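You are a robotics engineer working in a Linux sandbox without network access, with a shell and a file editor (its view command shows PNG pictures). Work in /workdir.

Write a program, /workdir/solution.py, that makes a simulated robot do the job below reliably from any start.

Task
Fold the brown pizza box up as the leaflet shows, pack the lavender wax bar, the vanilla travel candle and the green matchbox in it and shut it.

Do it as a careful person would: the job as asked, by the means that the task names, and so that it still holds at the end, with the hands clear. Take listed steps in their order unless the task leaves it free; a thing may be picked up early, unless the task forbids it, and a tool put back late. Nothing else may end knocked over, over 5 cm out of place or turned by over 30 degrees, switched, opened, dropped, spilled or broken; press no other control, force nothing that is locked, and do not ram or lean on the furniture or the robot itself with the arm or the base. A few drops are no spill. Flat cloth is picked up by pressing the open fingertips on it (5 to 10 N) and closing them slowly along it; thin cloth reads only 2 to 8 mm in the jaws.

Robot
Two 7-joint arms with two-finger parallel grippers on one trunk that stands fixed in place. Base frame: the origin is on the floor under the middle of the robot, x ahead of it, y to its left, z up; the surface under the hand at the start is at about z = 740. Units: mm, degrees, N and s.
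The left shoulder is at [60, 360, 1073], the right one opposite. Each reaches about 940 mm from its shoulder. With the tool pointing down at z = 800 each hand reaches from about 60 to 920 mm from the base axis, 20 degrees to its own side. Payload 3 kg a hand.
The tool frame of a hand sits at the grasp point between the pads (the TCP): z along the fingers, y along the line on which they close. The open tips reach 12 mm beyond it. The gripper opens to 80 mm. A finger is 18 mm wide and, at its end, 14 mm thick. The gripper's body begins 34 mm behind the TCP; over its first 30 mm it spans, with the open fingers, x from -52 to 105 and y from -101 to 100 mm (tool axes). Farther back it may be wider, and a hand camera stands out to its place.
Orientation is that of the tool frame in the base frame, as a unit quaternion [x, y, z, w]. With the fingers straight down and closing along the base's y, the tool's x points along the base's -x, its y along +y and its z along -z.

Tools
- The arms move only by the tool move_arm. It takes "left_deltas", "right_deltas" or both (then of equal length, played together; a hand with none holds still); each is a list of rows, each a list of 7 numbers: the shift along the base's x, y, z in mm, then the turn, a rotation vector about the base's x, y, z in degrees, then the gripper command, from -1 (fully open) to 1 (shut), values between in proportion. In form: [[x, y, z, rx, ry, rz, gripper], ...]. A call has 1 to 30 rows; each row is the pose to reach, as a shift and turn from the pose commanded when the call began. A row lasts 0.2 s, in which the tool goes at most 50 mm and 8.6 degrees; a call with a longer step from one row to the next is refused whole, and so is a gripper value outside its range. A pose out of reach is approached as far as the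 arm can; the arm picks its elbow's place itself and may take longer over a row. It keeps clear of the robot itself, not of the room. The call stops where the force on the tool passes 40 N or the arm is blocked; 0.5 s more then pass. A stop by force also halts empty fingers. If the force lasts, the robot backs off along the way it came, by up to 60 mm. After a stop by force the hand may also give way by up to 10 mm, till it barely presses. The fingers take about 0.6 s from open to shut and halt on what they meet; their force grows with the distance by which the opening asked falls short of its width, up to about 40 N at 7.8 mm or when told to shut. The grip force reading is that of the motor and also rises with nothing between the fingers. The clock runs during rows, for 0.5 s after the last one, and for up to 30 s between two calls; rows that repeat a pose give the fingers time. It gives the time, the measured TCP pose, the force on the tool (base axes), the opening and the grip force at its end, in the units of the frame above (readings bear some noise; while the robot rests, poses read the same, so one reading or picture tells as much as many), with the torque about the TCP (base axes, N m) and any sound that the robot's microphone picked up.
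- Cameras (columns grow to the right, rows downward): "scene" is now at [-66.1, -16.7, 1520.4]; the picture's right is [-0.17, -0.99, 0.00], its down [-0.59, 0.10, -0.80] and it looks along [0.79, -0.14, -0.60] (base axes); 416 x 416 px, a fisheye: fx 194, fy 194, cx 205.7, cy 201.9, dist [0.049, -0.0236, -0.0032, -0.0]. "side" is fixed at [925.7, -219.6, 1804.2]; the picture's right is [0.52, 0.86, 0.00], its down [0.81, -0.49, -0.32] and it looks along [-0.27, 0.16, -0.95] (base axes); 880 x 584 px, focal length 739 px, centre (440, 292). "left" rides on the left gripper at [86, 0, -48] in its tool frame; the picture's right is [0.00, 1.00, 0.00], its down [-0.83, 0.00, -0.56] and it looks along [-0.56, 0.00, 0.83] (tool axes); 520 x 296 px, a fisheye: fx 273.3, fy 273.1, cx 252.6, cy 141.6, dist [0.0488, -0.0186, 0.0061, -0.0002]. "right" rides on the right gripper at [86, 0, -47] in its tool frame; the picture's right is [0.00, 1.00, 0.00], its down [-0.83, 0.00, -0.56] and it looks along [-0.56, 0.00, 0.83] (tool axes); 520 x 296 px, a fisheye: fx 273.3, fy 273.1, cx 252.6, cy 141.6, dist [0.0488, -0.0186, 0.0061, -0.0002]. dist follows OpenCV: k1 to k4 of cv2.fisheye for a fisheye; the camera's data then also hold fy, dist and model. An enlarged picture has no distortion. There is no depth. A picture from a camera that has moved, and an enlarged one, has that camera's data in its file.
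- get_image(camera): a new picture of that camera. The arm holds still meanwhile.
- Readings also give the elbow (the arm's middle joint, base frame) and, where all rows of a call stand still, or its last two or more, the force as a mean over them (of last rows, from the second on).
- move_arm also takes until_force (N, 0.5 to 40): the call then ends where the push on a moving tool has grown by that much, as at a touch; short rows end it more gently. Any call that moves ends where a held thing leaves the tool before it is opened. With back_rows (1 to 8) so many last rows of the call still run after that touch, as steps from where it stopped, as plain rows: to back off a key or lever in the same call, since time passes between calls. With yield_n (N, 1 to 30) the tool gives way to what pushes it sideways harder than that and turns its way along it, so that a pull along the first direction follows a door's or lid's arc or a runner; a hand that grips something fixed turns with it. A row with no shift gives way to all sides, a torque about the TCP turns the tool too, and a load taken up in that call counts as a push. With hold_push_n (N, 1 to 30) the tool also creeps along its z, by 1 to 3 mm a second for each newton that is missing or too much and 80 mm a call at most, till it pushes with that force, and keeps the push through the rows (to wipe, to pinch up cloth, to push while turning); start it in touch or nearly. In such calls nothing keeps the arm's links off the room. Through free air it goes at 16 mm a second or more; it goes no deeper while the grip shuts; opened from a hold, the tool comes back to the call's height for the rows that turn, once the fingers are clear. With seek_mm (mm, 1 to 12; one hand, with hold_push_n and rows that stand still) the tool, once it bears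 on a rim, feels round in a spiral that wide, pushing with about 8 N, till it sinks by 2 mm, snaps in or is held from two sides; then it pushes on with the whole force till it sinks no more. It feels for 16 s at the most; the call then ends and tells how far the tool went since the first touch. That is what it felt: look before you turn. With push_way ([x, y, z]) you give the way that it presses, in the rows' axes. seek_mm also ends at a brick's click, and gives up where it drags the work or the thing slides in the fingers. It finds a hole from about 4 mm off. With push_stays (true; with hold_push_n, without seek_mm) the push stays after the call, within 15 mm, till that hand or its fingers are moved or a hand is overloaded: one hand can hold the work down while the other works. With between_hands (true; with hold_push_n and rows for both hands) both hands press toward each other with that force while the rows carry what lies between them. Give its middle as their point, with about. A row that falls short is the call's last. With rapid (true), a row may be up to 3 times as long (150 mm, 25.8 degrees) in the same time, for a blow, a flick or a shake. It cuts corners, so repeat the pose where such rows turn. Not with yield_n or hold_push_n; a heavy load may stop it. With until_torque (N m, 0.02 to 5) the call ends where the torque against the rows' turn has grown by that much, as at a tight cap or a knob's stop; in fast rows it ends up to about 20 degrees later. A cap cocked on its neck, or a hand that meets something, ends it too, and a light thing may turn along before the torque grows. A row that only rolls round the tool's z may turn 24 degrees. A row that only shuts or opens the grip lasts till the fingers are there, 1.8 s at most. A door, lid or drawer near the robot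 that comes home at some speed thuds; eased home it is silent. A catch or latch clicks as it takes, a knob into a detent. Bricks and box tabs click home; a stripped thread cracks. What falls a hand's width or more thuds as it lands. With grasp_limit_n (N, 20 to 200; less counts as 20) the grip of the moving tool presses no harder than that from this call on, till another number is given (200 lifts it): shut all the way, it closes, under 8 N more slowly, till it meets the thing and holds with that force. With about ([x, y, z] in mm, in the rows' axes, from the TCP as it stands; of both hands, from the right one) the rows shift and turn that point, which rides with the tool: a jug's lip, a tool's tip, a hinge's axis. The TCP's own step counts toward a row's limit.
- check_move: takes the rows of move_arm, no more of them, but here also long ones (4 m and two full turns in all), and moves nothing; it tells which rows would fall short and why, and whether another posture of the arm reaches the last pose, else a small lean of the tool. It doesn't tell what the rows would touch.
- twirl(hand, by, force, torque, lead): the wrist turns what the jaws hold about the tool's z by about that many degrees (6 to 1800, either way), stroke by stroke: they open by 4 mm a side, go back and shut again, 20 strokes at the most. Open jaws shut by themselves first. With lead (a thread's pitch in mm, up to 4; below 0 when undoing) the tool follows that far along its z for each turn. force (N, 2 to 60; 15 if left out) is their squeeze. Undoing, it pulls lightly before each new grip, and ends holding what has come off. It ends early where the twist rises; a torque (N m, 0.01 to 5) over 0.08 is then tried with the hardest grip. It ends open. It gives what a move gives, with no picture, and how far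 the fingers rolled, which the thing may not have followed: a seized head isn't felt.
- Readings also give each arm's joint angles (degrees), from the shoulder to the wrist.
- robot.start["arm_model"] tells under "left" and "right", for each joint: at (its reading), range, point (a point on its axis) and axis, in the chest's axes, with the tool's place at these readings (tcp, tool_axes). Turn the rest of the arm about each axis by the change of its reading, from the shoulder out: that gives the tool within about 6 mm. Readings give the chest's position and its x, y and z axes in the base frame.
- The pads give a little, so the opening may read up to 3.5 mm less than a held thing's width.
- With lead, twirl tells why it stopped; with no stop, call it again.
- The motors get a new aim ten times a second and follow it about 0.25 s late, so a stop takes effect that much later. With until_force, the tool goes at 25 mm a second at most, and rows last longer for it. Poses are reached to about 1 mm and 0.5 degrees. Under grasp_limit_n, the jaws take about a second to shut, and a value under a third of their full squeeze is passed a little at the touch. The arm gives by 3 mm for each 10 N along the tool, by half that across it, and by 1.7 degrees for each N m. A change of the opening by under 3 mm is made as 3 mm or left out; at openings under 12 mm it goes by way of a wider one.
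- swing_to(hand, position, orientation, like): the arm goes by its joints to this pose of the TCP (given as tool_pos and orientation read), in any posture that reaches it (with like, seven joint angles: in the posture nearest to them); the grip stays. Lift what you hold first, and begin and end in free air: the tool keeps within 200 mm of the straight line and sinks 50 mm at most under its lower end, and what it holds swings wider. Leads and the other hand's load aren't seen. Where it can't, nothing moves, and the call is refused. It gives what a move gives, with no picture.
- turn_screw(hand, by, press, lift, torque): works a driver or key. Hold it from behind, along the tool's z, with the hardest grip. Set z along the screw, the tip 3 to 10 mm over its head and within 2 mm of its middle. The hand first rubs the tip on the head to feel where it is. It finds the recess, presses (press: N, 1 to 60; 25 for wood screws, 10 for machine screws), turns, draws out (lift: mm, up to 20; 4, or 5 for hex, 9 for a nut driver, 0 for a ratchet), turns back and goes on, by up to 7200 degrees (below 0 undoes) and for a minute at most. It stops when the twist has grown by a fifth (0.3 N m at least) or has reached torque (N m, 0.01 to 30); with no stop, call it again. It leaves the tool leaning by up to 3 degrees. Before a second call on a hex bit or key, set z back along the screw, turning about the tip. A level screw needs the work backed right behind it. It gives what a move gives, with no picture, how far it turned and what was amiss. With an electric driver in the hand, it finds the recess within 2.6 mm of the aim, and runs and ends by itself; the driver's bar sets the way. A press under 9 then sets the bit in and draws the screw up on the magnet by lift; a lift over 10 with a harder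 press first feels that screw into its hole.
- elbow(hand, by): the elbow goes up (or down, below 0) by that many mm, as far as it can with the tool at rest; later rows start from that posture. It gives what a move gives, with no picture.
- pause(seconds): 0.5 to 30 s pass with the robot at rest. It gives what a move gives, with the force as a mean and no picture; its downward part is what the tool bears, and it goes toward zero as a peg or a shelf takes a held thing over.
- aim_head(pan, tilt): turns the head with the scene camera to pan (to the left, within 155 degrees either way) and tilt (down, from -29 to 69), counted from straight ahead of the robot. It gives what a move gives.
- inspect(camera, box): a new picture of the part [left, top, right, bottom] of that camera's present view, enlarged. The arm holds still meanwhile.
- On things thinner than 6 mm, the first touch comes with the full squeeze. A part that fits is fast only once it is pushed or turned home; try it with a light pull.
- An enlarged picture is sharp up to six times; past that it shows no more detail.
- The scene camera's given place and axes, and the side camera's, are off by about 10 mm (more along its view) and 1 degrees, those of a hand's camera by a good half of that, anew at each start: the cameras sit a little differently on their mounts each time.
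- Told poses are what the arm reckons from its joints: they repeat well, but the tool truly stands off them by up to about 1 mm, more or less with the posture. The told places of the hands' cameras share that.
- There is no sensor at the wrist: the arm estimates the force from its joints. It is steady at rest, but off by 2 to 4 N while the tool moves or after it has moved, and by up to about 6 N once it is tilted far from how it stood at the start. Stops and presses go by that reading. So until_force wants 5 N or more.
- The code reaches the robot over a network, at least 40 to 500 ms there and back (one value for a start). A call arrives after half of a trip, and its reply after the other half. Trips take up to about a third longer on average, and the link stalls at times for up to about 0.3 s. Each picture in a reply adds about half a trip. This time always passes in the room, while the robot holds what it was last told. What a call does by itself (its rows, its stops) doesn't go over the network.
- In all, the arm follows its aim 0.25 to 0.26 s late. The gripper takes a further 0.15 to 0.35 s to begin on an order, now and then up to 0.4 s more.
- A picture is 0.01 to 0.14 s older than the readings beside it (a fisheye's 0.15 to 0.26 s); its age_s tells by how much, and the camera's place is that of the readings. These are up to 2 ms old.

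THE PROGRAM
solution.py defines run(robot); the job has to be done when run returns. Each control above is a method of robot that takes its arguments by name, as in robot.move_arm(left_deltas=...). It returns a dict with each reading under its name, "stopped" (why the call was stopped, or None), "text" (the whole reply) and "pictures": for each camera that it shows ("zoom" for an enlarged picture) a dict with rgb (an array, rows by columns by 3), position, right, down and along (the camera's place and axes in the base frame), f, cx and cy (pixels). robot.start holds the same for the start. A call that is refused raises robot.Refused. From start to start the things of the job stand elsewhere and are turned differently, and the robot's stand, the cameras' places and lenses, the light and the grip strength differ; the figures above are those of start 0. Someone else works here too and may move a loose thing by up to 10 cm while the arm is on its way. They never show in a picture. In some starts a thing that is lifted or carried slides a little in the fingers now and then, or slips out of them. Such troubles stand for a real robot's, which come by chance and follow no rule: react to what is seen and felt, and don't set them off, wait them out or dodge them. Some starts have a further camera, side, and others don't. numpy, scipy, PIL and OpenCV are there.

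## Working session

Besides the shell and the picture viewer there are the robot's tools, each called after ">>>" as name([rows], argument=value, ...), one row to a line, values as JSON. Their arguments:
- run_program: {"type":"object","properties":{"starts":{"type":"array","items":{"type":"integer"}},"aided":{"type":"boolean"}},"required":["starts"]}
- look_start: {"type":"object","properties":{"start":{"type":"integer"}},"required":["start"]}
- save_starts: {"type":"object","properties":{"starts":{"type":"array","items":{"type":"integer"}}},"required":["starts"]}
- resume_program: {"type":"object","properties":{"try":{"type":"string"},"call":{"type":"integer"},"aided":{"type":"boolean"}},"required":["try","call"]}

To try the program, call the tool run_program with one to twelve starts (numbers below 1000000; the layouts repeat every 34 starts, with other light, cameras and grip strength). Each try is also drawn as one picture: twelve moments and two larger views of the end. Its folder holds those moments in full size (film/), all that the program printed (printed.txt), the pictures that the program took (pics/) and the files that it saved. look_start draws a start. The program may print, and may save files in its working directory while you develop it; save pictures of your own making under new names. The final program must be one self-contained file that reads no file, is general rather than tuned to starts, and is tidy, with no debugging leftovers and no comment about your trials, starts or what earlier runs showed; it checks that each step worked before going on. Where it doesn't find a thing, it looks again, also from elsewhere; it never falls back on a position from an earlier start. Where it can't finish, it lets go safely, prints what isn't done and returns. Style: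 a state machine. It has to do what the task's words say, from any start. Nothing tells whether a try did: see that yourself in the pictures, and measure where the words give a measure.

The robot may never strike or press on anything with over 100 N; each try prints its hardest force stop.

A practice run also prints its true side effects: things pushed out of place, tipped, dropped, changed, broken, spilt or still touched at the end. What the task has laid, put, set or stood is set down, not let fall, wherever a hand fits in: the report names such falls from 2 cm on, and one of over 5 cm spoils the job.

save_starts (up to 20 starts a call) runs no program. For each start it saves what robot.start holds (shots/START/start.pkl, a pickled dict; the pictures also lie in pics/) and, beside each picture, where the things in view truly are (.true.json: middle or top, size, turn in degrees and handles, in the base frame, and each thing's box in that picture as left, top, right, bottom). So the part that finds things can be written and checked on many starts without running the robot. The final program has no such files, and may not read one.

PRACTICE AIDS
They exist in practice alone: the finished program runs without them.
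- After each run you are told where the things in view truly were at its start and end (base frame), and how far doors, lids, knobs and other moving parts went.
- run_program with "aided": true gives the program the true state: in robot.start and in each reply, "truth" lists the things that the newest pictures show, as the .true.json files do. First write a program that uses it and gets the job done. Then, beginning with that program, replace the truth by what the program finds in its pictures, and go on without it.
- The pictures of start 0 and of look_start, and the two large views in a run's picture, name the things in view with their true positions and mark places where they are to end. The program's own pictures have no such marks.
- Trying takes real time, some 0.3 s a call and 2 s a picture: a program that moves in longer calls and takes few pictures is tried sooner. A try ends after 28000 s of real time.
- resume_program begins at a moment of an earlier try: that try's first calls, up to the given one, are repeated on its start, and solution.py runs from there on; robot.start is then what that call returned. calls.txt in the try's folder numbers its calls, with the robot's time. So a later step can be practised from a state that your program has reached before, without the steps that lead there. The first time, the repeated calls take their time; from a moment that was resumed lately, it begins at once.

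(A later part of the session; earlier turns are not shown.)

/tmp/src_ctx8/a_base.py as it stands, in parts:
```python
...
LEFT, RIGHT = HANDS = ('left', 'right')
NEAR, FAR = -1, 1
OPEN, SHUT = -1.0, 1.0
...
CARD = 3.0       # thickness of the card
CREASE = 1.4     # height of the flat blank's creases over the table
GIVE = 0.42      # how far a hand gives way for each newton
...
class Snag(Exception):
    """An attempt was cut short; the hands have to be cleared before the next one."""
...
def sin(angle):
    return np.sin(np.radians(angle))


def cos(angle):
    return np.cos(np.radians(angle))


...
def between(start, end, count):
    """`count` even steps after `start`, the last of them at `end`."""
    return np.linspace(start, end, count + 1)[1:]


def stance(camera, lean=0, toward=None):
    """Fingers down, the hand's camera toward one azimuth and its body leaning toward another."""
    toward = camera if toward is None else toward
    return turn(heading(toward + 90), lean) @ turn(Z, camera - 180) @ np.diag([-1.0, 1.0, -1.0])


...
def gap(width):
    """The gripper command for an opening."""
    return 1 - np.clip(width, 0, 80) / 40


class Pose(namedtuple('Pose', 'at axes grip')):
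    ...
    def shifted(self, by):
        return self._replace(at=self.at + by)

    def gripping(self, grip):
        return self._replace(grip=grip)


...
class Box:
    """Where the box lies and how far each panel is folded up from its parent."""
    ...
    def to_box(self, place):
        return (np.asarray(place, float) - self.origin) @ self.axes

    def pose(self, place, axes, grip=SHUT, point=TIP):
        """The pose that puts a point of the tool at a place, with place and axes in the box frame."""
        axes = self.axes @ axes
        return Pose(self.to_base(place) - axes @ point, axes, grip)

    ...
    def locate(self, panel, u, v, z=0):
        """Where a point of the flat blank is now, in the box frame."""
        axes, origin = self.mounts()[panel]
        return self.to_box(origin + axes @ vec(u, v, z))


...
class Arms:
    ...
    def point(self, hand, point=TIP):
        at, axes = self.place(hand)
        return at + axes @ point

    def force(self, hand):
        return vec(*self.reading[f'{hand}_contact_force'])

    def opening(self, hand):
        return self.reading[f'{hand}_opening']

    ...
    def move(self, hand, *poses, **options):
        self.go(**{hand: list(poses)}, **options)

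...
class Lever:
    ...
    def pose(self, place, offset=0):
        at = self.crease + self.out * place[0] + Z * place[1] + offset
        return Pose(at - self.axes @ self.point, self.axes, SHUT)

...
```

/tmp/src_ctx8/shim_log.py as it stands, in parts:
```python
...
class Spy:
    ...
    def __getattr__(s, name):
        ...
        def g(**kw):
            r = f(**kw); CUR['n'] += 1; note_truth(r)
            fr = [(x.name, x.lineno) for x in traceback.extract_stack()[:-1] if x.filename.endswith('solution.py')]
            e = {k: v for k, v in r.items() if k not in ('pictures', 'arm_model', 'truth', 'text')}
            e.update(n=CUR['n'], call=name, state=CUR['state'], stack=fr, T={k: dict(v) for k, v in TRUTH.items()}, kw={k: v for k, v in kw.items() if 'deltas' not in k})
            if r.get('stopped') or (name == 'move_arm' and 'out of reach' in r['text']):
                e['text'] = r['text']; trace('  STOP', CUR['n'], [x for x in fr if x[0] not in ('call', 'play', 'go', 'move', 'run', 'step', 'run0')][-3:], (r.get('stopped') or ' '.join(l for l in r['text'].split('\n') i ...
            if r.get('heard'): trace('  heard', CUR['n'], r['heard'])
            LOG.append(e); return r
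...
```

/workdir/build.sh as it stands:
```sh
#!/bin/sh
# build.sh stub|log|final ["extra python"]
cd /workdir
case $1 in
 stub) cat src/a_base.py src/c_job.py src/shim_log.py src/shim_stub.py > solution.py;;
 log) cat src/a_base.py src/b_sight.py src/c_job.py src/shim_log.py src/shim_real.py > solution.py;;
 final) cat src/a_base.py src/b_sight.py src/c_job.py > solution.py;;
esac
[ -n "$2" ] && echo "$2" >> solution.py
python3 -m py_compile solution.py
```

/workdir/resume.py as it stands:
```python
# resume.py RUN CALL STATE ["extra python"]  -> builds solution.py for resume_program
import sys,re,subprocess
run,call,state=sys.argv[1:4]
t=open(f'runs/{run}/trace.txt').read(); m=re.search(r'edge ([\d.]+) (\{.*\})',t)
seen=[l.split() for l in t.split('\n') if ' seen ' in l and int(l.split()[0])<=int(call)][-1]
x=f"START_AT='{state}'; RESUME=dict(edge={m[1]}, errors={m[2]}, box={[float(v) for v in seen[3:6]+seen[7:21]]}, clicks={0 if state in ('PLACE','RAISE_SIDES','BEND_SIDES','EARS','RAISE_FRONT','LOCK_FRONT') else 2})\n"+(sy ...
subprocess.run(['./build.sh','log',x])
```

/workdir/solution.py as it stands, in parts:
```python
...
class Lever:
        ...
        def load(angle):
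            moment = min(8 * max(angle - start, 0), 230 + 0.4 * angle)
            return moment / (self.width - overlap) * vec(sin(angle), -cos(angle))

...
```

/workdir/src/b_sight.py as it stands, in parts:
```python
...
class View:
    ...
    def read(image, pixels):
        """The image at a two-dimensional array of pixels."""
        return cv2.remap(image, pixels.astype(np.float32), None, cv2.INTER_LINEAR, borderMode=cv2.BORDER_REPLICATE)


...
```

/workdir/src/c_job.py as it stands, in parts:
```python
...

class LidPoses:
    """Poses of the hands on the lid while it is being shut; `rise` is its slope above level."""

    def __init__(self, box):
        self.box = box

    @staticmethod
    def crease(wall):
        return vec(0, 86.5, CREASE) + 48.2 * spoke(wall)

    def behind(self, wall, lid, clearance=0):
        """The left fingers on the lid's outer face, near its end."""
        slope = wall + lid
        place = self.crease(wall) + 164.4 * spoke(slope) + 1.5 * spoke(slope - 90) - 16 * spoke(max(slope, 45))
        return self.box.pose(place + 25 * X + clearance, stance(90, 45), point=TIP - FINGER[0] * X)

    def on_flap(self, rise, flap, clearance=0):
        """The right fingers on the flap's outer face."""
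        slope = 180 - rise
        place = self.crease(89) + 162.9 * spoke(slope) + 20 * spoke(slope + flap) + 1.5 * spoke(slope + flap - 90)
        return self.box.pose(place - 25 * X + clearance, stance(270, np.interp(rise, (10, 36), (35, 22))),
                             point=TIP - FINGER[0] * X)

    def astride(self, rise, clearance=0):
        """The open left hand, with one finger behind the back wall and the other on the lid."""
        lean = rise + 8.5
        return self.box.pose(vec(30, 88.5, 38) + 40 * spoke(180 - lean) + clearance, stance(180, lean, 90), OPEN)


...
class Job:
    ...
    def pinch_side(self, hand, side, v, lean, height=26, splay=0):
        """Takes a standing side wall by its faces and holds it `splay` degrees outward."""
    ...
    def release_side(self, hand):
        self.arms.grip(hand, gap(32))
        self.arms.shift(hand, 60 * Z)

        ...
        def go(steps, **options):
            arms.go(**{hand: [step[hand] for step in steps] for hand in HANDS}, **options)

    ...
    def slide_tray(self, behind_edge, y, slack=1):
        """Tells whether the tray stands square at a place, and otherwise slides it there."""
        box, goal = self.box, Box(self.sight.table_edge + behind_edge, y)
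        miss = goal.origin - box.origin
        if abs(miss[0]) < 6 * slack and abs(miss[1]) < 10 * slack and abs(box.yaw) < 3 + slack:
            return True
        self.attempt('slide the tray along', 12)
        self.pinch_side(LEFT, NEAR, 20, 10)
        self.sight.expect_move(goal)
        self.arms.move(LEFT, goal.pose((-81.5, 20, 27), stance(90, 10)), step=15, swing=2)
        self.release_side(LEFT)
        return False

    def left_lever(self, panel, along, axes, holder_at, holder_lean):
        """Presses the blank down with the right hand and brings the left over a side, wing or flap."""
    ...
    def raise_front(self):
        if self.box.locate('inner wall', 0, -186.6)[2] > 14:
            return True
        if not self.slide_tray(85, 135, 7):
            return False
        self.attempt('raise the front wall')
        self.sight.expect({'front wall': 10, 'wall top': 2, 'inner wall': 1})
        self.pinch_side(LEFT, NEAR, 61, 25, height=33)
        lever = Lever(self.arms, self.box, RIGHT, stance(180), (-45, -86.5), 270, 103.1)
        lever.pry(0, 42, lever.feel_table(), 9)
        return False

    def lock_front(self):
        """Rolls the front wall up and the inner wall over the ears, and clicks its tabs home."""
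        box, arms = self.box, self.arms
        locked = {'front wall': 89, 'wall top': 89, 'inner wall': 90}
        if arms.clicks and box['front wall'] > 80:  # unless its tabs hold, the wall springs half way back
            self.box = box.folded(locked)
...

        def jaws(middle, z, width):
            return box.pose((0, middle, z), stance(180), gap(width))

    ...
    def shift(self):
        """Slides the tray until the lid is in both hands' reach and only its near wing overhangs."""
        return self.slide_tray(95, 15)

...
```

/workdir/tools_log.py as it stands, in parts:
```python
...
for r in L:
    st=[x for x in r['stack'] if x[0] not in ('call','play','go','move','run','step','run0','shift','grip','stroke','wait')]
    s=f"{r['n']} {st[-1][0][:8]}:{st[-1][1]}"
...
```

```bash
cd /workdir; python3 tools_log.py "078:35" 251 340 "right,box,front wall,wall top,inner wall,near front ear,far front ear,near side,far side" | grep -v clear_ha | cut -c1-150
```

```text
251 _:1571 r 6.1,-189.9,268.0 F -0,1,-2 w79 |0,0,1 y-2 t0 |10 |5 |1? |87 |87 |76 |82  
252 _:1571 r 6.1,-190.0,268.0 F 0,1,-2 w79 |0,0,1 y-2 t0 |9 |5 |1? |87 |86 |90 |82  
253 _:1571 r -0.6,-231.9,7.4 F 0,1,-1 w50 |0,-1,2 y-2 t0 |9 |5 |1 |87 |86 |90 |82?  
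254 _:1571 r -0.2,-103.1,83.7 F -0,-3,1 w50 |1,1,1 y-2 t0 |91 |24 |11 |90 |93 |90 |82  
255 _:1571 r -0.9,-74.3,53.0 F 0,1,3 w51 |1,1,1 y-1 t0 |91 |73 |17 |92 |98 |90 |86  
256 _:1571 r -1.2,-72.1,43.7 F -0,-1,2 w45 |1,1,1 y-1 t0 |90 |88 |16 |90 |96 |90 |90  
257 _:1571 r -1.0,-70.9,39.8 F 1,0,2 w42 |1,1,1 y-1 t0 |90 |95 |15 |90 |94 |90 |90  
258 _:1571 r -1.3,-70.8,35.8 F 0,0,4 w39 |1,0,1 y-1 t0 |90 |98 |19 |90 |92 |90 |90  
259 _:1571 r -0.9,-71.1,29.4 F 1,1,5 w34 |0,0,1 y-2 t0 |90 |98 |31 |90 |92 |90 |90  
260 _:1571 r -0.1,-73.2,23.1 F 0,-1,6 w28 |-0,1,1 y-1 t0 |90 |98 |46 |90 |91 |90 |90  
261 _:1571 r -0.1,-77.5,26.8 F 1,-4,-2 w18 |-0,1,3 y-1 t1 |89 |91 |69 |90 |90 |90 |89  
262 _:1571 r -0.4,-76.0,27.7 F -1,1,0 w24 |0,0,1 y-2 t0 |89 |90 |57 |90 |90 |90 |89  
263 _:1571 r -0.2,-76.3,23.8 F -0,1,3 w24 |0,0,1 y-2 t0 |90 |95 |56 |90 |90 |90 |90  
264 _:1571 r -0.1,-78.8,27.3 F 0,-2,-2 w18 |0,0,3 y-2 t1 |90 |89 |72 |90 |90 |90 |89  
265 _:1571 r -0.9,-76.4,28.8 F 1,-1,1 w24 |0,0,1 y-2 t0 |90 |87 |60 |90 |91 |90 |89  
266 _:1571 r -1.0,-76.4,24.8 F -0,-1,3 w23 |0,0,1 y-2 t0 |90 |92 |59 |90 |91 |90 |90  
267 _:1571 r 0.0,-79.1,28.7 F 1,-2,-3 w17 |0,0,3 y-2 t1 |90 |88 |74 |90 |90 |90 |89  
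268 _:1571 r -0.5,-76.9,30.1 F 0,1,2 w23 |0,0,1 y-2 t0 |90 |86 |61 |90 |91 |90 |89  
269 _:1571 r -0.4,-76.8,25.9 F -0,1,3 w23 |0,0,1 y-2 t0 |90 |92 |60 |90 |91 |90 |89  
270 _:1571 r -0.1,-79.5,29.0 F 1,-1,-2 w16 |0,0,3 y-2 t1 |90 |85 |77 |90 |90 |90 |89  
271 _:1571 r -0.6,-77.3,29.3 F -1,1,-1 w23 |-1,-0,2 y-2 t0 |90 |84 |65 |90 |90 |90 |89  
272 _:1571 r -0.1,-77.4,26.1 F -2,-0,4 w22 |0,0,1 y-2 t0 |90 |88 |65 |90 |90 |90 |89  
273 _:1571 r 0.0,-79.9,29.5 F -0,-2,-2 w16 |0,-1,3 y-2 t1 |90 |82 |81 |90 |90 |90 |89  
274 _:1571 r -0.3,-77.7,30.3 F 1,-0,-0 w22 |-1,-0,2 y-2 t0 |90 |82 |67 |90 |91 |90 |89  
275 _:1571 r -0.4,-77.7,25.8 F 0,-1,2 w21 |0,0,1 y-2 t0 |90 |88 |66 |90 |92 |90 |89  
276 _:1571 r -0.2,-80.0,29.3 F 2,-2,-2 w15 |0,0,3 y-2 t1 |90 |81 |83 |90 |90 |90 |89  
277 _:1571 r -0.2,-77.7,29.9 F 1,-1,0 w22 |0,0,1 y-2 t0 |90 |81 |70 |90 |92 |90 |88  
278 _:1571 r -0.1,-77.7,26.2 F 0,-2,3 w21 |0,0,1 y-2 t0 |90 |86 |68 |90 |92 |90 |89  
279 _:1571 r -0.3,-80.1,29.9 F 2,-3,-3 w15 |0,0,3 y-2 t1 |90 |80 |84 |90 |91 |90 |89  
280 _:1571 r -0.5,-78.0,30.3 F 1,-1,-0 w22 |-1,-0,2 y-2 t0 |90 |80 |70 |90 |91 |90 |88  
281 _:1571 r 0.2,-77.7,26.7 F -1,-1,3 w21 |0,0,1 y-2 t0 |90 |85 |70 |90 |92 |90 |89  
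282 _:1571 r -1.4,-82.1,26.6 F 1,1,-2 w18 |-1,-2,2 y-2 t0 |89 |87 |75 |90 |90 |90 |89 stopped in r 
283 _:1571 r -0.0,-81.5,26.7 F 0,1,-1 w18 |0,-2,2 y-2 t0 |89 |87 |75 |90 |90 |90 |89  
284 _:1571 r 1.8,-80.2,18.1 F -0,0,10 w19 |0,-1,1 y-2 t0 |89 |86 |77 |90 |90 |90 |89  
285 _:1571 r 1.8,-80.3,17.6 F -0,0,10 w18 |0,-1,1 y-2 t0 |90 |82 |83 |90 |90 |90 |89  
286 _:1571 r 1.9,-80.3,17.6 F -5,-4,22 w17 |0,-1,1 y-2 t0 |90 |78 |88 |90 |91 |89 |89  
287 _:1571 r 2.0,-80.2,17.7 F -8,-6,30 w17 |0,-1,1 y-2 t0 |90 |77 |89 |90 |91 |89 |88  
288 _:1571 r 2.9,-79.8,15.2 F -7,-7,33 w18 |0,-1,2 y-2 t0 |90 |77 |90 |90 |91 |89 |88  
289 _:1571 r 3.9,-81.0,15.3 F -1,-2,2 w14 |0,0,2 y-2 t0 |89 |72 |101 |90 |90 |90 |88  
290 _:1571 r 4.1,-80.7,7.0 F -1,-3,21 w15 |0,0,2 y-1 t0 |89 |72 |101 |90 |90 |90 |88  
291 _:1571 r -0.3,-82.3,11.3 F -0,2,-3 w15 |0,-2,4 y-2 t1 |89 |72 |101 |90 |90 |91 |88  
292 _:1571 r -0.3,-82.0,12.6 F 0,2,-1 w60 |-1,-2,1 y-2 t0 |86 |67 |71 |89 |89 |90 |88  
293 _:1571 r -0.2,-82.2,91.9 F -0,1,-0 w60 |-1,-1,2 y-2 t0 |52 |54 |58 |88 |87 |90 |83  
294 _:1571 r -0.1,-82.0,91.8 F -0,1,-0 w60 |-1,-1,2 y-2 t0 |51 |53 |56 |88 |87 |80 |82  
295 _:1571 r 0.1,-82.0,91.7 F 1,1,-1 w60 |-1,-1,2 y-2 t0 |51 |53 |56 |88 |87 |80 |82  
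297 raise_el:297 r -0.1,-82.0,218.2 F 0,0,-1 w60 |-1,-1,2 y-2 t0 |51 |53 |56 |88 |87 |80 |82  
298 raise_el:297 r -0.1,-81.9,218.2 F 0,0,-1 w60 |-1,-1,2 y-2 t0 |51 |53 |56 |88 |87 |80 |82  
303 _:1571 r 6.6,-189.3,268.5 F -0,-0,-0 w80 |-1,-1,2 y-2 t0 |51 |53 |56 |88 |87? |80 |82  
304 _:1571 r 6.6,-189.2,268.1 F -0,0,-1 w80 |0,-1,2 y-2 t0 |51 |53 |56 |88 |87? |90 |82  
305 _:1571 r 1.1,-85.3,49.0 F -4,-3,13 w49 |0,-1,1 y-2 t0 |84 |55 |54 |89 |123 |90 |92  
306 _:1571 r -0.2,-77.9,50.3 F -0,0,0 w50 |0,-1,2 y-2 t0 |73 |57 |56 |89 |108 |90 |88  
307 _:1571 r 1.0,-74.9,50.9 F -5,-5,17 w48 |1,0,2 y-1 t0 |72 |59 |52 |88 |101 |90 |86  
308 _:1571 r 1.1,-73.8,49.4 F -10,-9,33 w48 |1,0,2 y-1 t0 |72 |83 |28 |88 |102 |89 |90  
309 _:1571 r 2.6,-73.6,48.4 F 1,0,-0 w59 |1,0,2 y-2 t0 |44 |64 |52 |88 |83 |90 |85 stopped in r 
312 raise_el:297 r 1.4,-72.8,217.8 F -0,1,-0 w80 |1,0,2 y-2 t0 |46 |56 |53 |88 |87 |76 |82  
313 raise_el:297 r 1.4,-72.7,217.8 F -0,1,0 w80 |1,0,2 y-2 t0 |46 |56 |53 |88 |87 |76 |82  
318 _:1571 r 5.7,-190.8,268.3 F -0,1,-0 w80 |1,0,2 y-2 t0 |46 |56 |53 |88 |87? |76 |82  
319 _:1571 r 5.8,-190.8,268.2 F 0,1,-1 w80 |2,0,2 y-1 t0 |46 |56 |53 |88 |87? |90 |82  
320 _:1571 r 2.9,-83.2,48.7 F -2,-3,13 w49 |2,1,1 y-1 t0 |83 |56 |54 |89 |123 |90 |92  
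321 _:1571 r 1.5,-76.4,51.0 F -1,0,1 w50 |2,1,1 y-1 t0 |70 |56 |55 |88 |97 |90 |86  
322 _:1571 r 1.7,-74.4,51.0 F -6,-5,17 w48 |2,1,1 y-1 t0 |72 |59 |50 |88 |96 |90 |86  
323 _:1571 r 2.1,-73.5,49.3 F -13,-10,34 w48 |3,1,2 y-1 t0 |71 |86 |23 |88 |97 |89 |90  
324 _:1571 r 2.6,-73.0,49.6 F -3,-0,2 w39 |3,1,2 y-1 t0 |56 |68 |51 |88 |88 |90 |90 stopped in r 
327 raise_el:297 r 2.6,-73.0,216.4 F -0,0,-2 w40 |3,5,2 y-1 t0 |51 |55 |52 |88 |87 |77 |82  
328 raise_el:297 r 2.6,-72.9,216.5 F -1,0,-2 w40 |3,5,2 y-1 t0 |51 |55 |52 |88 |87 |77 |82  
333 _:1571 r 7.7,-190.2,267.4 F -1,0,-0 w80 |3,5,2 y-1 t0 |51 |55 |52 |88 |87? |77 |82  
334 _:1571 r 7.9,-190.2,267.3 F -1,1,-1 w80 |4,5,2 y-1 t0 |51 |55 |52 |88 |87? |90 |82  
335 _:1571 r 6.2,-77.8,48.8 F -2,-5,10 w49 |4,5,1 y-1 t0 |88 |55 |50 |90 |125 |90 |92  
336 _:1571 r 4.9,-70.7,50.2 F -1,-0,0 w49 |4,5,1 y-1 t0 |75 |58 |53 |89 |106 |90 |88  
337 _:1571 r 5.6,-68.8,48.2 F -3,-4,13 w46 |4,6,1 y-1 t0 |77 |58 |55 |89 |105 |90 |89  
338 _:1571 r 5.7,-67.5,48.4 F -8,-6,30 w44 |4,6,1 y-1 t0 |80 |56 |54 |89 |101 |90 |88  
339 _:1571 r 6.6,-64.9,49.3 F -1,-1,3 w40 |5,6,1 y-1 t0 |85 |54 |53 |89 |89 |90 |84 stopped in r 
```

```bash
cd /workdir; python3 tools_log.py "078:53" 258 276 "right,box,front wall,wall top,inner wall,near front ear,far front ear,near side,far side" | cut -c1-150; grep -n "insist\|sag" runs/078_start35/solution.py | cut -c1-130
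```

```text
258 _:1571 r -0.3,-234.4,6.9 F -1,1,1 w50 |0,0,2 y1 t0 |10 |1 |1 |86 |86 |90 |81?  
259 _:1571 r 0.7,-104.3,83.5 F 3,0,3 w50 |1,2,1 y1 t0 |71 |53 |13 |89 |86 |90 |81  
260 _:1571 r 0.4,-77.0,51.9 F -1,1,4 w50 |1,1,1 y1 t0 |86 |82 |13 |89 |92 |90 |87  
261 _:1571 r 0.5,-74.9,43.7 F -2,-1,8 w45 |1,1,1 y1 t0 |85 |94 |14 |89 |90 |90 |90  
262 _:1571 r 0.8,-73.9,36.9 F -3,-0,8 w42 |1,1,1 y1 t0 |86 |90 |30 |89 |90 |90 |90  
263 _:1571 r 0.2,-73.6,31.1 F -1,1,4 w39 |1,-0,1 y1 t0 |88 |96 |32 |90 |90 |90 |90  
264 _:1571 r 0.2,-73.3,27.3 F -1,2,6 w35 |-0,-1,1 y1 t0 |88 |97 |37 |90 |90 |90 |90  
265 _:1571 r -0.0,-75.2,19.6 F 2,3,4 w28 |-0,-1,1 y0 t0 |90 |98 |51 |90 |90 |90 |90  
266 _:1571 r 0.9,-80.8,22.4 F 0,-2,-0 w9 |0,2,1 y1 t0 |90 |72 |108 |90 |90 |90 |88  
267 _:1571 r 0.5,-84.7,22.6 F -0,1,0 w18 |0,0,2 y1 t0 |90 |70 |108 |90 |90 |90 |88  
268 _:1571 r 0.7,-84.5,11.1 F 1,2,0 w18 |0,0,2 y1 t0 |90 |70 |108 |90 |90 |90 |88  
269 _:1571 r 0.3,-84.1,11.1 F 1,3,-0 w9 |-0,-1,1 y0 t0 |90 |70 |110 |90 |90 |90 |88  
270 _:1571 r 0.5,-83.9,11.1 F -3,0,12 w9 |-0,-1,1 y1 t0 |90 |70 |110 |90 |90 |90 |88  
271 _:1571 r 0.6,-83.8,10.7 F -6,-3,22 w9 |-0,-1,1 y1 t0 |90 |71 |109 |90 |90 |90 |88  
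272 _:1571 r 1.3,-83.5,8.3 F -0,2,0 w9 |0,0,2 y1 t0 |90 |80 |100 |90 |90 |90 |89 stopped in r click, click
273 clear_ha:957 r 1.3,-83.6,8.2 F 1,1,-1 w54 |0,0,1 y1 t0 |90 |80 |99 |90 |90 |90 |89  
274 clear_ha:961 r 0.7,-83.5,218.1 F 0,-0,1 w54 |0,0,1 y1 t0 |90 |80 |99 |90 |90 |90 |89  
275 raise_el:297 r 1.0,-83.7,217.7 F 0,-0,2 w54 |0,0,1 y1 t0 |90 |80 |99 |90 |90 |90 |89  
1175:        def insist(*poses, **options):
1195:        insist(*[leading(*on_inner_wall(a, np.interp(a, (30, 78, 90), (43, 50, 45)), 3)) for a in overs])
1196:        sag = 2
1199:            insist(jaws(-86.5 - (out + outer) / 2, up + CREASE - sag, outer - out), step=2)
1200:            sag = np.clip(GIVE * arms.force(RIGHT)[2], 0, 7)
1208:            insist(*[jaws(middle, z + rise, 0) for rise in np.linspace(0, 4, 8)])
1214:            insist(jaws(-88.5 + width / 2, height(), width))
1215:            insist(jaws(-88.5 + width / 2, max(height() - 6, 11), width), step=2)
1216:        insist(jaws(-82.8, height(), 18))
1217:        insist(jaws(-82.8, 11, 18), step=3)
1218:        insist(jaws(-82.8, 11, 0), grasp_limit_n=20)
1220:            insist(jaws(-82.8, z, 0), step=1)
1223:        insist(arms.aims[RIGHT].gripping(gap(12)))
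1224:        insist(jaws(-82.8, -6, 12), step=1)
1225:        insist(jaws(-82.8, 12, 15), step=3)
1226:        insist(jaws(-82.8, 12, 15 if arms.clicks else 60), jaws(-82.8, 12, 24 if arms.clicks else 60))
1518:        trace('calls', CUR['n'], 'seconds', round(time.time() - t), 'MB', __import__('resource').getrusage(0).ru_maxrss // 10
```

```bash
cd /workdir; python3 - <<'E'
p='src/c_job.py'; s=open(p).read()
def rep(a,b):
    global s
    assert s.count(a)==1,(a,s.count(a)); s=s.replace(a,b)
a=s.index("        def jaws(middle, z, width):"); b=s.index("        self.release_side(LEFT)\n        return False\n\n    def shift(")
s=s[:a].rstrip('\n')+'''
        self.pinch_side(LEFT, NEAR, 61, 25, height=33)
        roller = Roller(arms, box)
        roller.roll()
        for _ in range(3):
            if not arms.clicks:
                roller.squeeze()
                roller.press_home()
        roller.leave()
'''+s[b:]
rep("class LidPoses:",'''class Roller:
    """The right hand's jaws, astride the front wall, rolling the inner wall over and into its slots."""

    def __init__(self, arms, box):
        self.arms, self.box = arms, box

    def jaws(self, outside, z, width):
        """The jaws with the rear finger's pad so far outside the front crease and the tips at height z."""
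        return self.box.pose((0, -86.5 - outside + width / 2, z), stance(180), gap(width))

    def leading(self, outside, up):
        """The jaws open, with the leading finger's outer face at a place from the front crease."""
        return self.jaws(outside + 63, up + CREASE, 50)

    @staticmethod
    def on_inner_wall(angle, reach, crease):
        """A place on the inner wall, folded by `angle` from the upright front wall."""
        return -crease - reach * sin(angle) + 1.5 * cos(angle), 48 + reach * cos(angle) + 1.5 * sin(angle)

    def height(self):
        return self.box.to_box(self.arms.point(RIGHT))[2]

    def insist(self, *poses, despite=Snag, **options):
        """The wall slips and snaps between the jaws as it folds; that is no reason to let it go."""
        for _ in range(3):
            with contextlib.suppress(despite):
                return self.arms.move(RIGHT, *poses, **options)
            poses = poses[-1:]

    def roll(self):
        """Stands the front wall up and folds the inner wall down until its tabs near the floor."""
        arms, box = self.arms, self.box
        folded = box['wall top'] + box['inner wall']
        room = 10
        if folded < 35:
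            arms.move(RIGHT, self.leading(112, 100), self.leading(112, 6), self.leading(108, 6))
            reaches = [(a, np.interp(a, (6, 40, 105), (100, 88, 84))) for a in between(6, 105, 18)]
            arms.move(RIGHT, *[self.leading(reach * cos(a), reach * sin(a)) for a, reach in reaches])
        elif folded < 85:
            places = [Box(angles={**box.angles, 'front wall': a}).locate('inner wall', 0, -180, -CARD / 2)
                      for a in np.linspace(box['front wall'] - 15, 88, 12)]
            poses = [self.leading(-86.5 - v, z - CREASE) for _, v, z in places]
            arms.move(RIGHT, poses[0].shifted(40 * Z), *poses)
        else:  # a push on the bent inner wall would drive it onto the ears
            room = 3
            poses = [self.jaws(1.5 + 44 * cos(a), max(CREASE + 44 * sin(a), 36), 66)
                     for a in np.linspace(box['front wall'] - 20, 91, 12)]
            arms.move(RIGHT, poses[0].shifted(70 * Z), *poses)
        if folded < 85:
            overs = [(a, np.interp(a, (30, 78, 90), (43, 50, 45))) for a in range(36, 91, 6) if a > folded]
            self.insist(*[self.leading(*self.on_inner_wall(*over, 3)) for over in overs], despite=Slipped)
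        sag = 2
        for angle, outside in ((105, 10), (115, 8), (125, 6), (135, 4), (150, 2.5)):
            inside, up = self.on_inner_wall(angle, np.interp(angle, (105, 150), (29, 34)), 6.8)
            outside = min(outside, room)
            self.insist(self.jaws(outside, up + CREASE - sag, outside - inside), despite=Slipped, step=2)
            sag = np.clip(GIVE * arms.force(RIGHT)[2], 0, 7)

    def squeeze(self):
        """Squeezes the two walls together. The tabs scrape over the floor, so it is done low down,
        and in several goes if need be."""
        for _ in range(5):
            width = min(max(self.arms.opening(RIGHT) + 5, 18), 28)
            self.insist(self.jaws(2, self.height(), width), self.jaws(2, 7, width), step=2)
            shut = self.jaws(1.5, self.height(), max(width - 8, 10)).gripping(SHUT)
            self.insist(*[shut.shifted(rise * Z) for rise in np.linspace(0, 2, 8)], grasp_limit_n=200)
            if self.arms.opening(RIGHT) < 7:
                raise Snag('the rolled wall is not in the fingers')
            if self.arms.opening(RIGHT) < 11.5:
                return

    def press_home(self):
        """Drives the tabs down into their slots, and presses the wall's top level with the palm."""
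        arms = self.arms

        def astride(z, width):
            return self.box.pose((0, -82.8, z), stance(180), gap(width))

        self.insist(astride(self.height(), 18), astride(11, 18), step=3)
        self.insist(astride(11, 0), grasp_limit_n=20)
        with contextlib.suppress(Snag):
            for z in (5, 0, -4, -7):
                self.insist(astride(z, 0), despite=Slipped, step=1)
                if arms.clicks > 1 or arms.force(RIGHT)[2] > 30:
                    break
        self.insist(arms.aims[RIGHT].gripping(gap(12)))
        self.insist(astride(-6, 12), step=1)
        self.insist(astride(12, 15), step=3)

    def leave(self):
        self.arms.move(RIGHT, self.jaws(8, 12, 24) if self.arms.clicks else self.jaws(26, 12, 60))
        self.arms.shift(RIGHT, 80 * Z)


class LidPoses:''')
open(p,'w').write(s)
E
sed -i "s/'stroke','wait')\]/'stroke','wait','_','<lambda>','insist')]/" tools_log.py
sed -i "s/not in ('call', 'play', 'go', 'move', 'run', 'step', 'run0')/not in ('call', 'play', 'go', 'move', 'run', 'step', 'run0', '_', '<lambda>', 'insist', 'shift')/" src/shim_log.py
grep -n "def lock_front" -A24 src/c_job.py; python3 resume.py 078_start35 250 LOCK_FRONT "STOP_AT='SHIFT'"
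```

```text
400:    def lock_front(self):
401-        """Rolls the front wall up and the inner wall over the ears, and clicks its tabs home."""
402-        box, arms = self.box, self.arms
403-        locked = {'front wall': 89, 'wall top': 89, 'inner wall': 90}
404-        if arms.clicks and box['front wall'] > 80:  # unless its tabs hold, the wall springs half way back
405-            self.box = box.folded(locked)
406-            return True
407-        if not self.slide_tray(85, 135, 7):
408-            return False
409-        self.attempt('lock the inner wall', 4)
410-        self.sight.expect({**locked, 'near side': 89, 'far side': 89, 'near front ear': 90, 'far front ear': 90})
411-        arms.clicks = 0
412-        self.pinch_side(LEFT, NEAR, 61, 25, height=33)
413-        roller = Roller(arms, box)
414-        roller.roll()
415-        for _ in range(3):
416-            if not arms.clicks:
417-                roller.squeeze()
418-                roller.press_home()
419-        roller.leave()
420-        self.release_side(LEFT)
421-        return False
422-
423-    def shift(self):
424-        """Slides the tray until the lid is in both hands' reach and only its near wing overhangs."""
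```

>>> resume_program(try="078_start35", call=250, aided=true)

```text
start 35: the program ran to its end; ended at 515 s after 38 calls; force stops 0; side effects: none; picture: runs/079_start35/film.png
truly, at the start (base frame, mm): brown pizza box middle [711.0, -51.0, 741.0], turned -14.0 degrees; lavender wax bar middle [745.0, -297.0, 749.0], turned -176.0 degrees; brown pizza box inside top [712.0, -49.0, 743.0], turned -14.0 degrees; vanilla travel candle middle [749.0, -413.0, 751.0], turned -53.0 degrees; green matchbox middle [620.0, -385.0, 748.0], turned -12.0 degrees; brown pizza box left front ear middle [581.0, -134.0, 741.0], turned to -0.0 degrees (shut 90.0, open 0.0); brown pizza box inner wall middle [671.0, -211.0, 741.0], turned to 0.0 degrees (shut 90.0, open 0.0); brown pizza box wall top middle [677.0, -185.0, 741.0], turned to -0.0 degrees (shut 90.0, open 0.0); brown pizza box front wall middle [684.0, -158.0, 741.0], turned to -0.0 degrees (shut 90.0, open 0.0); brown pizza box left side middle [609.0, -25.0, 741.0], turned to 0.0 degrees (shut 90.0, open 0.0); brown pizza box left back ear middle [636.0, 82.0, 741.0], turned to 0.0 degrees (shut 90.0, open 0.0); brown pizza box right front ear middle [786.0, -186.0, 741.0], turned to -0.0 degrees (shut 90.0, open 0.0); brown pizza box left lid wing middle [672.0, 185.0, 741.0], turned to 0.0 degrees (shut 90.0, open 0.0)
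truly, at the end (base frame, mm): brown pizza box middle [627.0, 134.0, 742.0], turned -2.0 degrees; lavender wax bar middle [745.0, -297.0, 749.0], turned -176.0 degrees; brown pizza box inside top [627.0, 136.0, 743.0], turned -2.0 degrees; vanilla travel candle middle [749.0, -413.0, 751.0], turned -53.0 degrees; green matchbox middle [620.0, -385.0, 748.0], turned -12.0 degrees; brown pizza box wall top middle [624.0, 50.0, 790.0], turned to 88.6 degrees (shut 90.0, open 0.0); brown pizza box front wall middle [624.0, 47.0, 766.0], turned to 89.4 degrees (shut 90.0, open 0.0); brown pizza box inner wall middle [624.0, 54.0, 766.0], turned to 90.5 degrees (shut 90.0, open 0.0); brown pizza box right front ear middle [677.0, 49.0, 766.0], turned to 89.6 degrees (shut 90.0, open 0.0); brown pizza box lid middle [634.0, 350.0, 741.0], turned to 0.0 degrees (shut 90.0, open 0.0); brown pizza box left front ear middle [572.0, 52.0, 766.0], turned to 89.6 degrees (shut 90.0, open 0.0); brown pizza box lid flap middle [638.0, 451.0, 742.0], turned to 0.1 degrees (shut 90.0, open 0.0); brown pizza box left lid wing middle [539.0, 356.0, 742.0], turned to 0.1 degrees (shut 90.0, open 0.0); brown pizza box right lid wing middle [730.0, 350.0, 742.0], turned to 0.2 degrees (shut 90.0, open 0.0); brown pizza box left back ear middle [575.0, 220.0, 766.0], turned to 87.1 degrees (shut 90.0, open 0.0); brown pizza box right back ear middle [685.0, 214.0, 766.0], turned to 91.5 degrees (shut 90.0, open 0.0)
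truly, parts that move: brown pizza box left front ear turns from 90 (shut) to 0 (open) degrees: -0 at the start, -0 to 150.3 on the way, 89.6 at the end; brown pizza box inner wall turns from 90 (shut) to 0 (open) degrees: 0 at the start, 0 to 108.3 on the way, 90.5 at the end; brown pizza box wall top turns from 90 (shut) to 0 (open) degrees: -0 at the start, -0.2 to 98.2 on the way, 88.6 at the end; brown pizza box front wall turns from 90 (shut) to 0 (open) degrees: -0 at the start, -0.1 to 90.5 on the way, 89.4 at the end; brown pizza box left side turns from 90 (shut) to 0 (open) degrees: 0 at the start, -0.5 to 128.1 on the way, 89.7 at the end; brown pizza box left back ear turns from 90 (shut) to 0 (open) degrees: 0 at the start, 0 to 154 on the way, 87.1 at the end; brown pizza box right front ear turns from 90 (shut) to 0 (open) degrees: -0 at the start, -5.2 to 147.7 on the way, 89.6 at the end; brown pizza box left lid wing turns from 90 (shut) to 0 (open) degrees: 0 at the start, 0 to 0.1 on the way, 0.1 at the end
```

```bash
cd /workdir; python3 tools_log.py "79" 6 80 "right,box,front wall,wall top,inner wall,near front ear,far front ear,near side,far side" | grep -v "clear_ha\|raise_el" | cut -c1-150
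```

```text
7 pinch_si:1074 r 5.9,-190.2,268.1 F -0,-1,-0 w79 |0,0,1 y-2 t0 |10 |5 |1? |87 |87 |76 |82  
8 pinch_si:1077 r 6.1,-189.9,267.9 F -0,0,-1 w79 |0,0,2 y-2 t0 |9 |5 |1? |87 |86 |90 |82  
9 roll:886 r -0.9,-231.5,7.5 F -0,0,-1 w50 |0,0,1 y-2 t0 |9 |5 |1 |87 |86 |90 |82?  
10 roll:888 r 0.1,-102.0,85.3 F -0,0,2 w50 |1,2,1 y-1 t0 |90 |25 |9 |90 |92 |90 |82  
11 roll:901 r -1.0,-74.2,53.5 F -1,1,2 w51 |1,1,1 y-1 t0 |90 |76 |13 |90 |97 |90 |87  
12 roll:906 r -1.0,-71.9,44.3 F -0,-1,3 w46 |1,1,1 y-1 t0 |90 |91 |12 |90 |96 |90 |90  
13 roll:906 r -0.9,-71.7,40.2 F -1,-2,3 w43 |1,1,1 y-1 t0 |90 |97 |13 |90 |94 |90 |91  
14 roll:906 r -0.3,-70.7,35.1 F -1,-1,4 w40 |1,1,1 y-1 t0 |90 |98 |20 |90 |93 |90 |91  
15 roll:906 r -0.1,-70.9,29.4 F 0,3,4 w35 |1,0,1 y-2 t0 |90 |98 |30 |90 |93 |90 |91  
16 roll:906 r -0.5,-73.9,22.8 F -1,1,0 w28 |0,0,1 y-2 t0 |90 |98 |48 |90 |91 |90 |91 stopped in r 
17 roll:906 r 0.0,-73.7,21.8 F -2,1,4 w27 |0,0,1 y-2 t0 |90 |98 |49 |90 |91 |90 |91  
18 squeeze:914 r 1.7,-73.9,9.7 F 0,1,4 w27 |0,0,1 y-2 t0 |90 |98 |58 |90 |90 |90 |91  
19 squeeze:916 r 0.6,-77.3,11.4 F 1,-2,-0 w22 |0,0,2 y-2 t1 |89 |88 |74 |90 |90 |90 |89  
20 squeeze:914 r 0.3,-74.5,8.7 F 1,-1,2 w28 |0,0,1 y-2 t0 |89 |91 |66 |90 |90 |90 |89  
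21 squeeze:916 r 0.6,-81.0,9.4 F 3,-5,-2 w9 |-0,3,2 y-2 t0 |90 |72 |108 |90 |90 |90 |88  
22 press_ho:929 r 0.5,-81.7,10.2 F 0,1,-1 w18 |0,0,2 y-2 t0 |90 |78 |101 |90 |90 |90 |89  
23 press_ho:930 r 0.5,-82.9,10.7 F 1,-1,-0 w9 |-0,1,2 y-2 t0 |90 |80 |100 |90 |90 |90 |89  click, click
24 press_ho:933 r 0.9,-82.3,10.5 F -2,-4,11 w9 |-0,1,2 y-2 t0 |90 |80 |100 |90 |90 |90 |89  
25 press_ho:936 r 1.1,-82.8,10.8 F 0,1,-1 w12 |0,0,2 y-2 t0 |90 |80 |99 |90 |90 |90 |89  
26 press_ho:937 r 1.1,-81.1,5.1 F -7,-5,20 w14 |0,0,2 y-2 t0 |90 |88 |91 |90 |90 |90 |89  
27 press_ho:938 r 0.1,-82.1,11.7 F -0,0,-2 w16 |0,0,2 y-2 t0 |89 |89 |90 |90 |90 |90 |89  
28 leave:941 r 0.1,-82.1,11.7 F -0,0,-2 w24 |0,0,2 y-2 t0 |89 |89 |90 |90 |90 |90 |89  
29 leave:942 r -0.4,-81.4,92.2 F -1,-0,0 w24 |0,0,2 y-2 t0 |89 |89 |90 |90 |90 |90 |89  
30 release_:1082 r 0.1,-81.7,91.5 F -1,0,0 w24 |0,0,2 y-2 t0 |89 |89 |90 |90 |90 |90 |89  
31 release_:1083 r 0.3,-81.7,91.4 F -0,-0,-1 w24 |0,0,2 y-2 t0 |89 |89 |90 |90 |90 |90 |89  
```

```bash
cd /workdir; python3 - <<'E'
import pickle,glob,re
for d in sorted(glob.glob('runs/07[18]_start*')):
    try: L=pickle.load(open(d+'/log.pkl','rb'))
    except Exception: continue
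    E=[e for e in L if e['state']=='LOCK_FRONT' and e['call']=='move_arm']
    src=open(d+'/solution.py').read().split('\n')
    sq=[e for e in E if any('for rise in' in src[l-1] for n,l in e['stack'] if n=='lock_front')]
    print(d[5:],'grip',round(max(e['right_grasp_force'] for e in E)),round(max(e['left_grasp_force'] for e in E)),[(round(e['right_tool_pos'][2]-752),round(e['right_opening'])) for e in sq])
E
python3 resume.py 078_start35 302 LOCK_FRONT "STOP_AT='SHIFT'"
```

```text
071_start18 grip 23 25 [(24, 19), (23, 18), (22, 16), (21, 10)]
071_start21 grip 22 22 [(25, 17), (24, 15), (22, 10)]
071_start22 grip 38 39 [(25, 16), (25, 9)]
071_start24 grip 44 45 [(23, 9)]
071_start26 grip 37 37 [(23, 9)]
071_start42 grip 28 29 [(23, 20), (23, 17), (23, 15), (21, 12), (22, 9)]
071_start44 grip 26 26 [(24, 20), (24, 17), (24, 16), (22, 9)]
071_start45 grip 23 26 [(26, 19), (25, 17), (24, 18), (25, 17), (25, 17), (24, 15), (23, 14)]
071_start47 grip 41 42 [(26, 16), (26, 9)]
071_start49 grip 20 24 [(25, 19), (25, 18), (25, 17), (25, 16), (24, 15), (23, 14), (21, 12)]
071_start51 grip 26 27 [(24, 18), (22, 18), (20, 16), (18, 9)]
078_start35 grip 25 26 [(27, 18), (27, 18), (29, 17), (29, 16), (30, 16), (29, 15), (30, 15)]
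078_start37 grip 36 37 [(25, 18), (23, 9)]
078_start38 grip 34 34 [(23, 18), (23, 16), (22, 9)]
078_start48 grip 25 26 [(24, 19), (25, 17), (25, 17), (23, 16), (23, 16), (22, 14), (20, 9)]
078_start53 grip 42 42 [(22, 9)]
078_start54 grip 25 25 [(24, 19), (25, 18), (24, 17), (24, 16), (22, 14), (21, 9)]
078_start59 grip 43 44 [(25, 16), (23, 9)]
078_start61 grip 36 37 [(23, 15), (22, 9)]
078_start65 grip 36 37 [(24, 18), (24, 17), (24, 14), (22, 9)]
078_start66 grip 32 32 [(26, 17), (27, 16), (28, 15), (29, 13), (29, 9)]
078_start67 grip 21 22 [(21, 21), (24, 19), (21, 20), (24, 17), (24, 17), (23, 16), (22, 15), (21, 14), (20, 9)]
078_start74 grip 21 22 [(25, 20), (27, 18), (27, 18), (27, 17), (27, 17), (27, 17), (26, 16)]
```

>>> resume_program(try="078_start35", call=302, aided=true)

```text
start 35: the program ran to its end; ended at 603 s after 36 calls; force stops 0; side effects: none; picture: runs/080_start35/film.png
truly, at the start (base frame, mm): brown pizza box middle [711.0, -51.0, 741.0], turned -14.0 degrees; lavender wax bar middle [745.0, -297.0, 749.0], turned -176.0 degrees; brown pizza box inside top [712.0, -49.0, 743.0], turned -14.0 degrees; vanilla travel candle middle [749.0, -413.0, 751.0], turned -53.0 degrees; green matchbox middle [620.0, -385.0, 748.0], turned -12.0 degrees; brown pizza box left front ear middle [581.0, -134.0, 741.0], turned to -0.0 degrees (shut 90.0, open 0.0); brown pizza box inner wall middle [671.0, -211.0, 741.0], turned to 0.0 degrees (shut 90.0, open 0.0); brown pizza box wall top middle [677.0, -185.0, 741.0], turned to -0.0 degrees (shut 90.0, open 0.0); brown pizza box front wall middle [684.0, -158.0, 741.0], turned to -0.0 degrees (shut 90.0, open 0.0); brown pizza box left side middle [609.0, -25.0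, 741.0], turned to 0.0 degrees (shut 90.0, open 0.0); brown pizza box left back ear middle [636.0, 82.0, 741.0], turned to 0.0 degrees (shut 90.0, open 0.0); brown pizza box right front ear middle [786.0, -186.0, 741.0], turned to -0.0 degrees (shut 90.0, open 0.0); brown pizza box left lid wing middle [672.0, 185.0, 741.0], turned to 0.0 degrees (shut 90.0, open 0.0)
truly, at the end (base frame, mm): brown pizza box middle [626.0, 132.0, 742.0], turned -2.0 degrees; lavender wax bar middle [745.0, -297.0, 749.0], turned -176.0 degrees; brown pizza box inside top [626.0, 134.0, 743.0], turned -2.0 degrees; vanilla travel candle middle [749.0, -413.0, 751.0], turned -53.0 degrees; green matchbox middle [620.0, -385.0, 748.0], turned -12.0 degrees; brown pizza box wall top middle [623.0, 49.0, 790.0], turned to 81.8 degrees (shut 90.0, open 0.0); brown pizza box front wall middle [623.0, 46.0, 766.0], turned to 89.5 degrees (shut 90.0, open 0.0); brown pizza box inner wall middle [623.0, 53.0, 767.0], turned to 97.2 degrees (shut 90.0, open 0.0); brown pizza box lid middle [634.0, 349.0, 741.0], turned to 0.0 degrees (shut 90.0, open 0.0); brown pizza box left front ear middle [571.0, 51.0, 766.0], turned to 89.6 degrees (shut 90.0, open 0.0); brown pizza box lid flap middle [638.0, 449.0, 742.0], turned to 0.1 degrees (shut 90.0, open 0.0); brown pizza box left lid wing middle [539.0, 355.0, 742.0], turned to 0.1 degrees (shut 90.0, open 0.0); brown pizza box right lid wing middle [730.0, 348.0, 742.0], turned to 0.3 degrees (shut 90.0, open 0.0); brown pizza box left back ear middle [575.0, 219.0, 766.0], turned to 88.0 degrees (shut 90.0, open 0.0); brown pizza box right back ear middle [684.0, 213.0, 766.0], turned to 91.4 degrees (shut 90.0, open 0.0); brown pizza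 box back wall middle [630.0, 243.0, 742.0], turned to -0.0 degrees (shut 90.0, open 0.0)
truly, parts that move: brown pizza box left front ear turns from 90 (shut) to 0 (open) degrees: -0 at the start, -0 to 92.3 on the way, 89.6 at the end; brown pizza box inner wall turns from 90 (shut) to 0 (open) degrees: 0 at the start, 0 to 113.7 on the way, 97.2 at the end; brown pizza box wall top turns from 90 (shut) to 0 (open) degrees: -0 at the start, -0 to 98.1 on the way, 81.8 at the end; brown pizza box front wall turns from 90 (shut) to 0 (open) degrees: -0 at the start, -0 to 90.6 on the way, 89.5 at the end; brown pizza box left side turns from 90 (shut) to 0 (open) degrees: 0 at the start, 0 to 91.1 on the way, 89.6 at the end; brown pizza box left back ear turns from 90 (shut) to 0 (open) degrees: 0 at the start, 0 to 89.2 on the way, 88 at the end; brown pizza box right front ear turns from 90 (shut) to 0 (open) degrees: -0 at the start, -0 to 105.6 on the way, 89.6 at the end; brown pizza box left lid wing turns from 90 (shut) to 0 (open) degrees: 0 at the start, 0 to 0.1 on the way, 0.1 at the end
```

```bash
cd /workdir; python3 tools_log.py "80" 6 80 "right,box,front wall,wall top,inner wall,near front ear,far front ear,near side,far side" | grep -v "clear_ha\|raise_el" | cut -c1-150
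```

```text
7 pinch_si:1074 r 7.4,-188.0,268.6 F 0,0,-1 w80 |0,0,2 y-2 t0 |51 |53 |56 |88 |87? |80 |82  
8 pinch_si:1077 r 7.8,-188.1,268.3 F 1,0,-1 w80 |0,-1,2 y-2 t0 |51 |53 |56 |88 |87? |90 |82  
9 roll:898 r 0.2,-53.8,45.2 F -0,-3,1 w66 |-0,1,2 y-2 t0 |90 |46 |51 |90 |106 |90 |84  
10 roll:906 r 1.7,-69.9,44.5 F 0,-1,4 w46 |1,2,2 y-1 t0 |82 |11 |98 |89 |88 |90 |82  
11 roll:906 r 1.7,-69.9,44.4 F -3,-4,12 w46 |1,2,2 y-1 t0 |82 |11 |98 |89 |88 |90 |82  
12 roll:906 r 1.9,-69.1,36.0 F 0,1,13 w44 |1,2,2 y-1 t0 |84 |9 |108 |89 |89 |90 |84  
13 roll:906 r 0.6,-72.3,21.9 F -0,2,-0 w37 |0,0,2 y-2 t0 |86 |26 |111 |89 |89 |90 |88  
14 roll:906 r 0.2,-75.2,19.6 F -1,1,-0 w28 |0,0,4 y-2 t1 |88 |51 |102 |90 |89 |91 |88  
15 squeeze:914 r 0.9,-74.4,8.6 F -1,-1,3 w28 |0,0,2 y-2 t0 |88 |59 |96 |90 |89 |90 |87  
16 squeeze:916 r 1.0,-80.8,8.5 F 2,-5,-2 w9 |-0,3,2 y-2 t0 |90 |66 |114 |90 |90 |90 |88  
17 press_ho:929 r 0.6,-82.2,10.3 F -1,4,-2 w18 |0,-2,2 y-2 t0 |89 |65 |105 |90 |90 |90 |88  
18 press_ho:930 r 0.9,-83.0,10.1 F 1,-1,-1 w9 |0,0,2 y-2 t0 |90 |74 |107 |90 |90 |90 |88  
19 press_ho:933 r 0.9,-82.5,9.1 F -0,-1,6 w9 |-0,1,2 y-2 t0 |90 |74 |107 |90 |90 |90 |88  
20 press_ho:933 r 1.0,-82.4,9.0 F -5,-5,16 w9 |-0,1,2 y-2 t0 |90 |74 |107 |90 |90 |90 |88  
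21 press_ho:933 r 1.6,-82.4,8.5 F -8,-7,22 w9 |-0,1,2 y-2 t0 |90 |74 |106 |90 |90 |90 |88  
22 press_ho:933 r 2.5,-82.1,6.6 F -5,-7,24 w9 |-0,1,2 y-2 t0 |90 |76 |104 |90 |90 |90 |89  
23 press_ho:936 r 2.6,-82.5,6.9 F -0,1,0 w12 |0,-1,2 y-2 t0 |90 |76 |103 |90 |90 |90 |89  
24 press_ho:937 r 3.0,-81.6,5.8 F -3,-3,21 w13 |0,0,2 y-2 t0 |90 |82 |97 |90 |90 |90 |89  click, click
25 press_ho:938 r 0.5,-82.9,11.5 F -1,1,-0 w16 |0,-1,2 y-2 t0 |90 |82 |97 |90 |90 |90 |89  
26 leave:941 r 0.4,-81.6,11.6 F -1,1,-0 w24 |0,0,2 y-2 t0 |90 |82 |97 |90 |90 |90 |89  
27 leave:942 r -0.0,-82.1,91.3 F -0,1,-2 w24 |0,-1,2 y-2 t0 |90 |82 |97 |90 |90 |90 |89  
28 release_:1082 r 0.3,-82.0,91.6 F -0,1,-2 w24 |0,-1,2 y-2 t0 |90 |82 |97 |90 |90 |90 |89  
29 release_:1083 r 0.5,-81.9,91.4 F 0,1,-1 w24 |0,-1,2 y-2 t0 |90 |82 |97 |90 |90 |90 |89  
```

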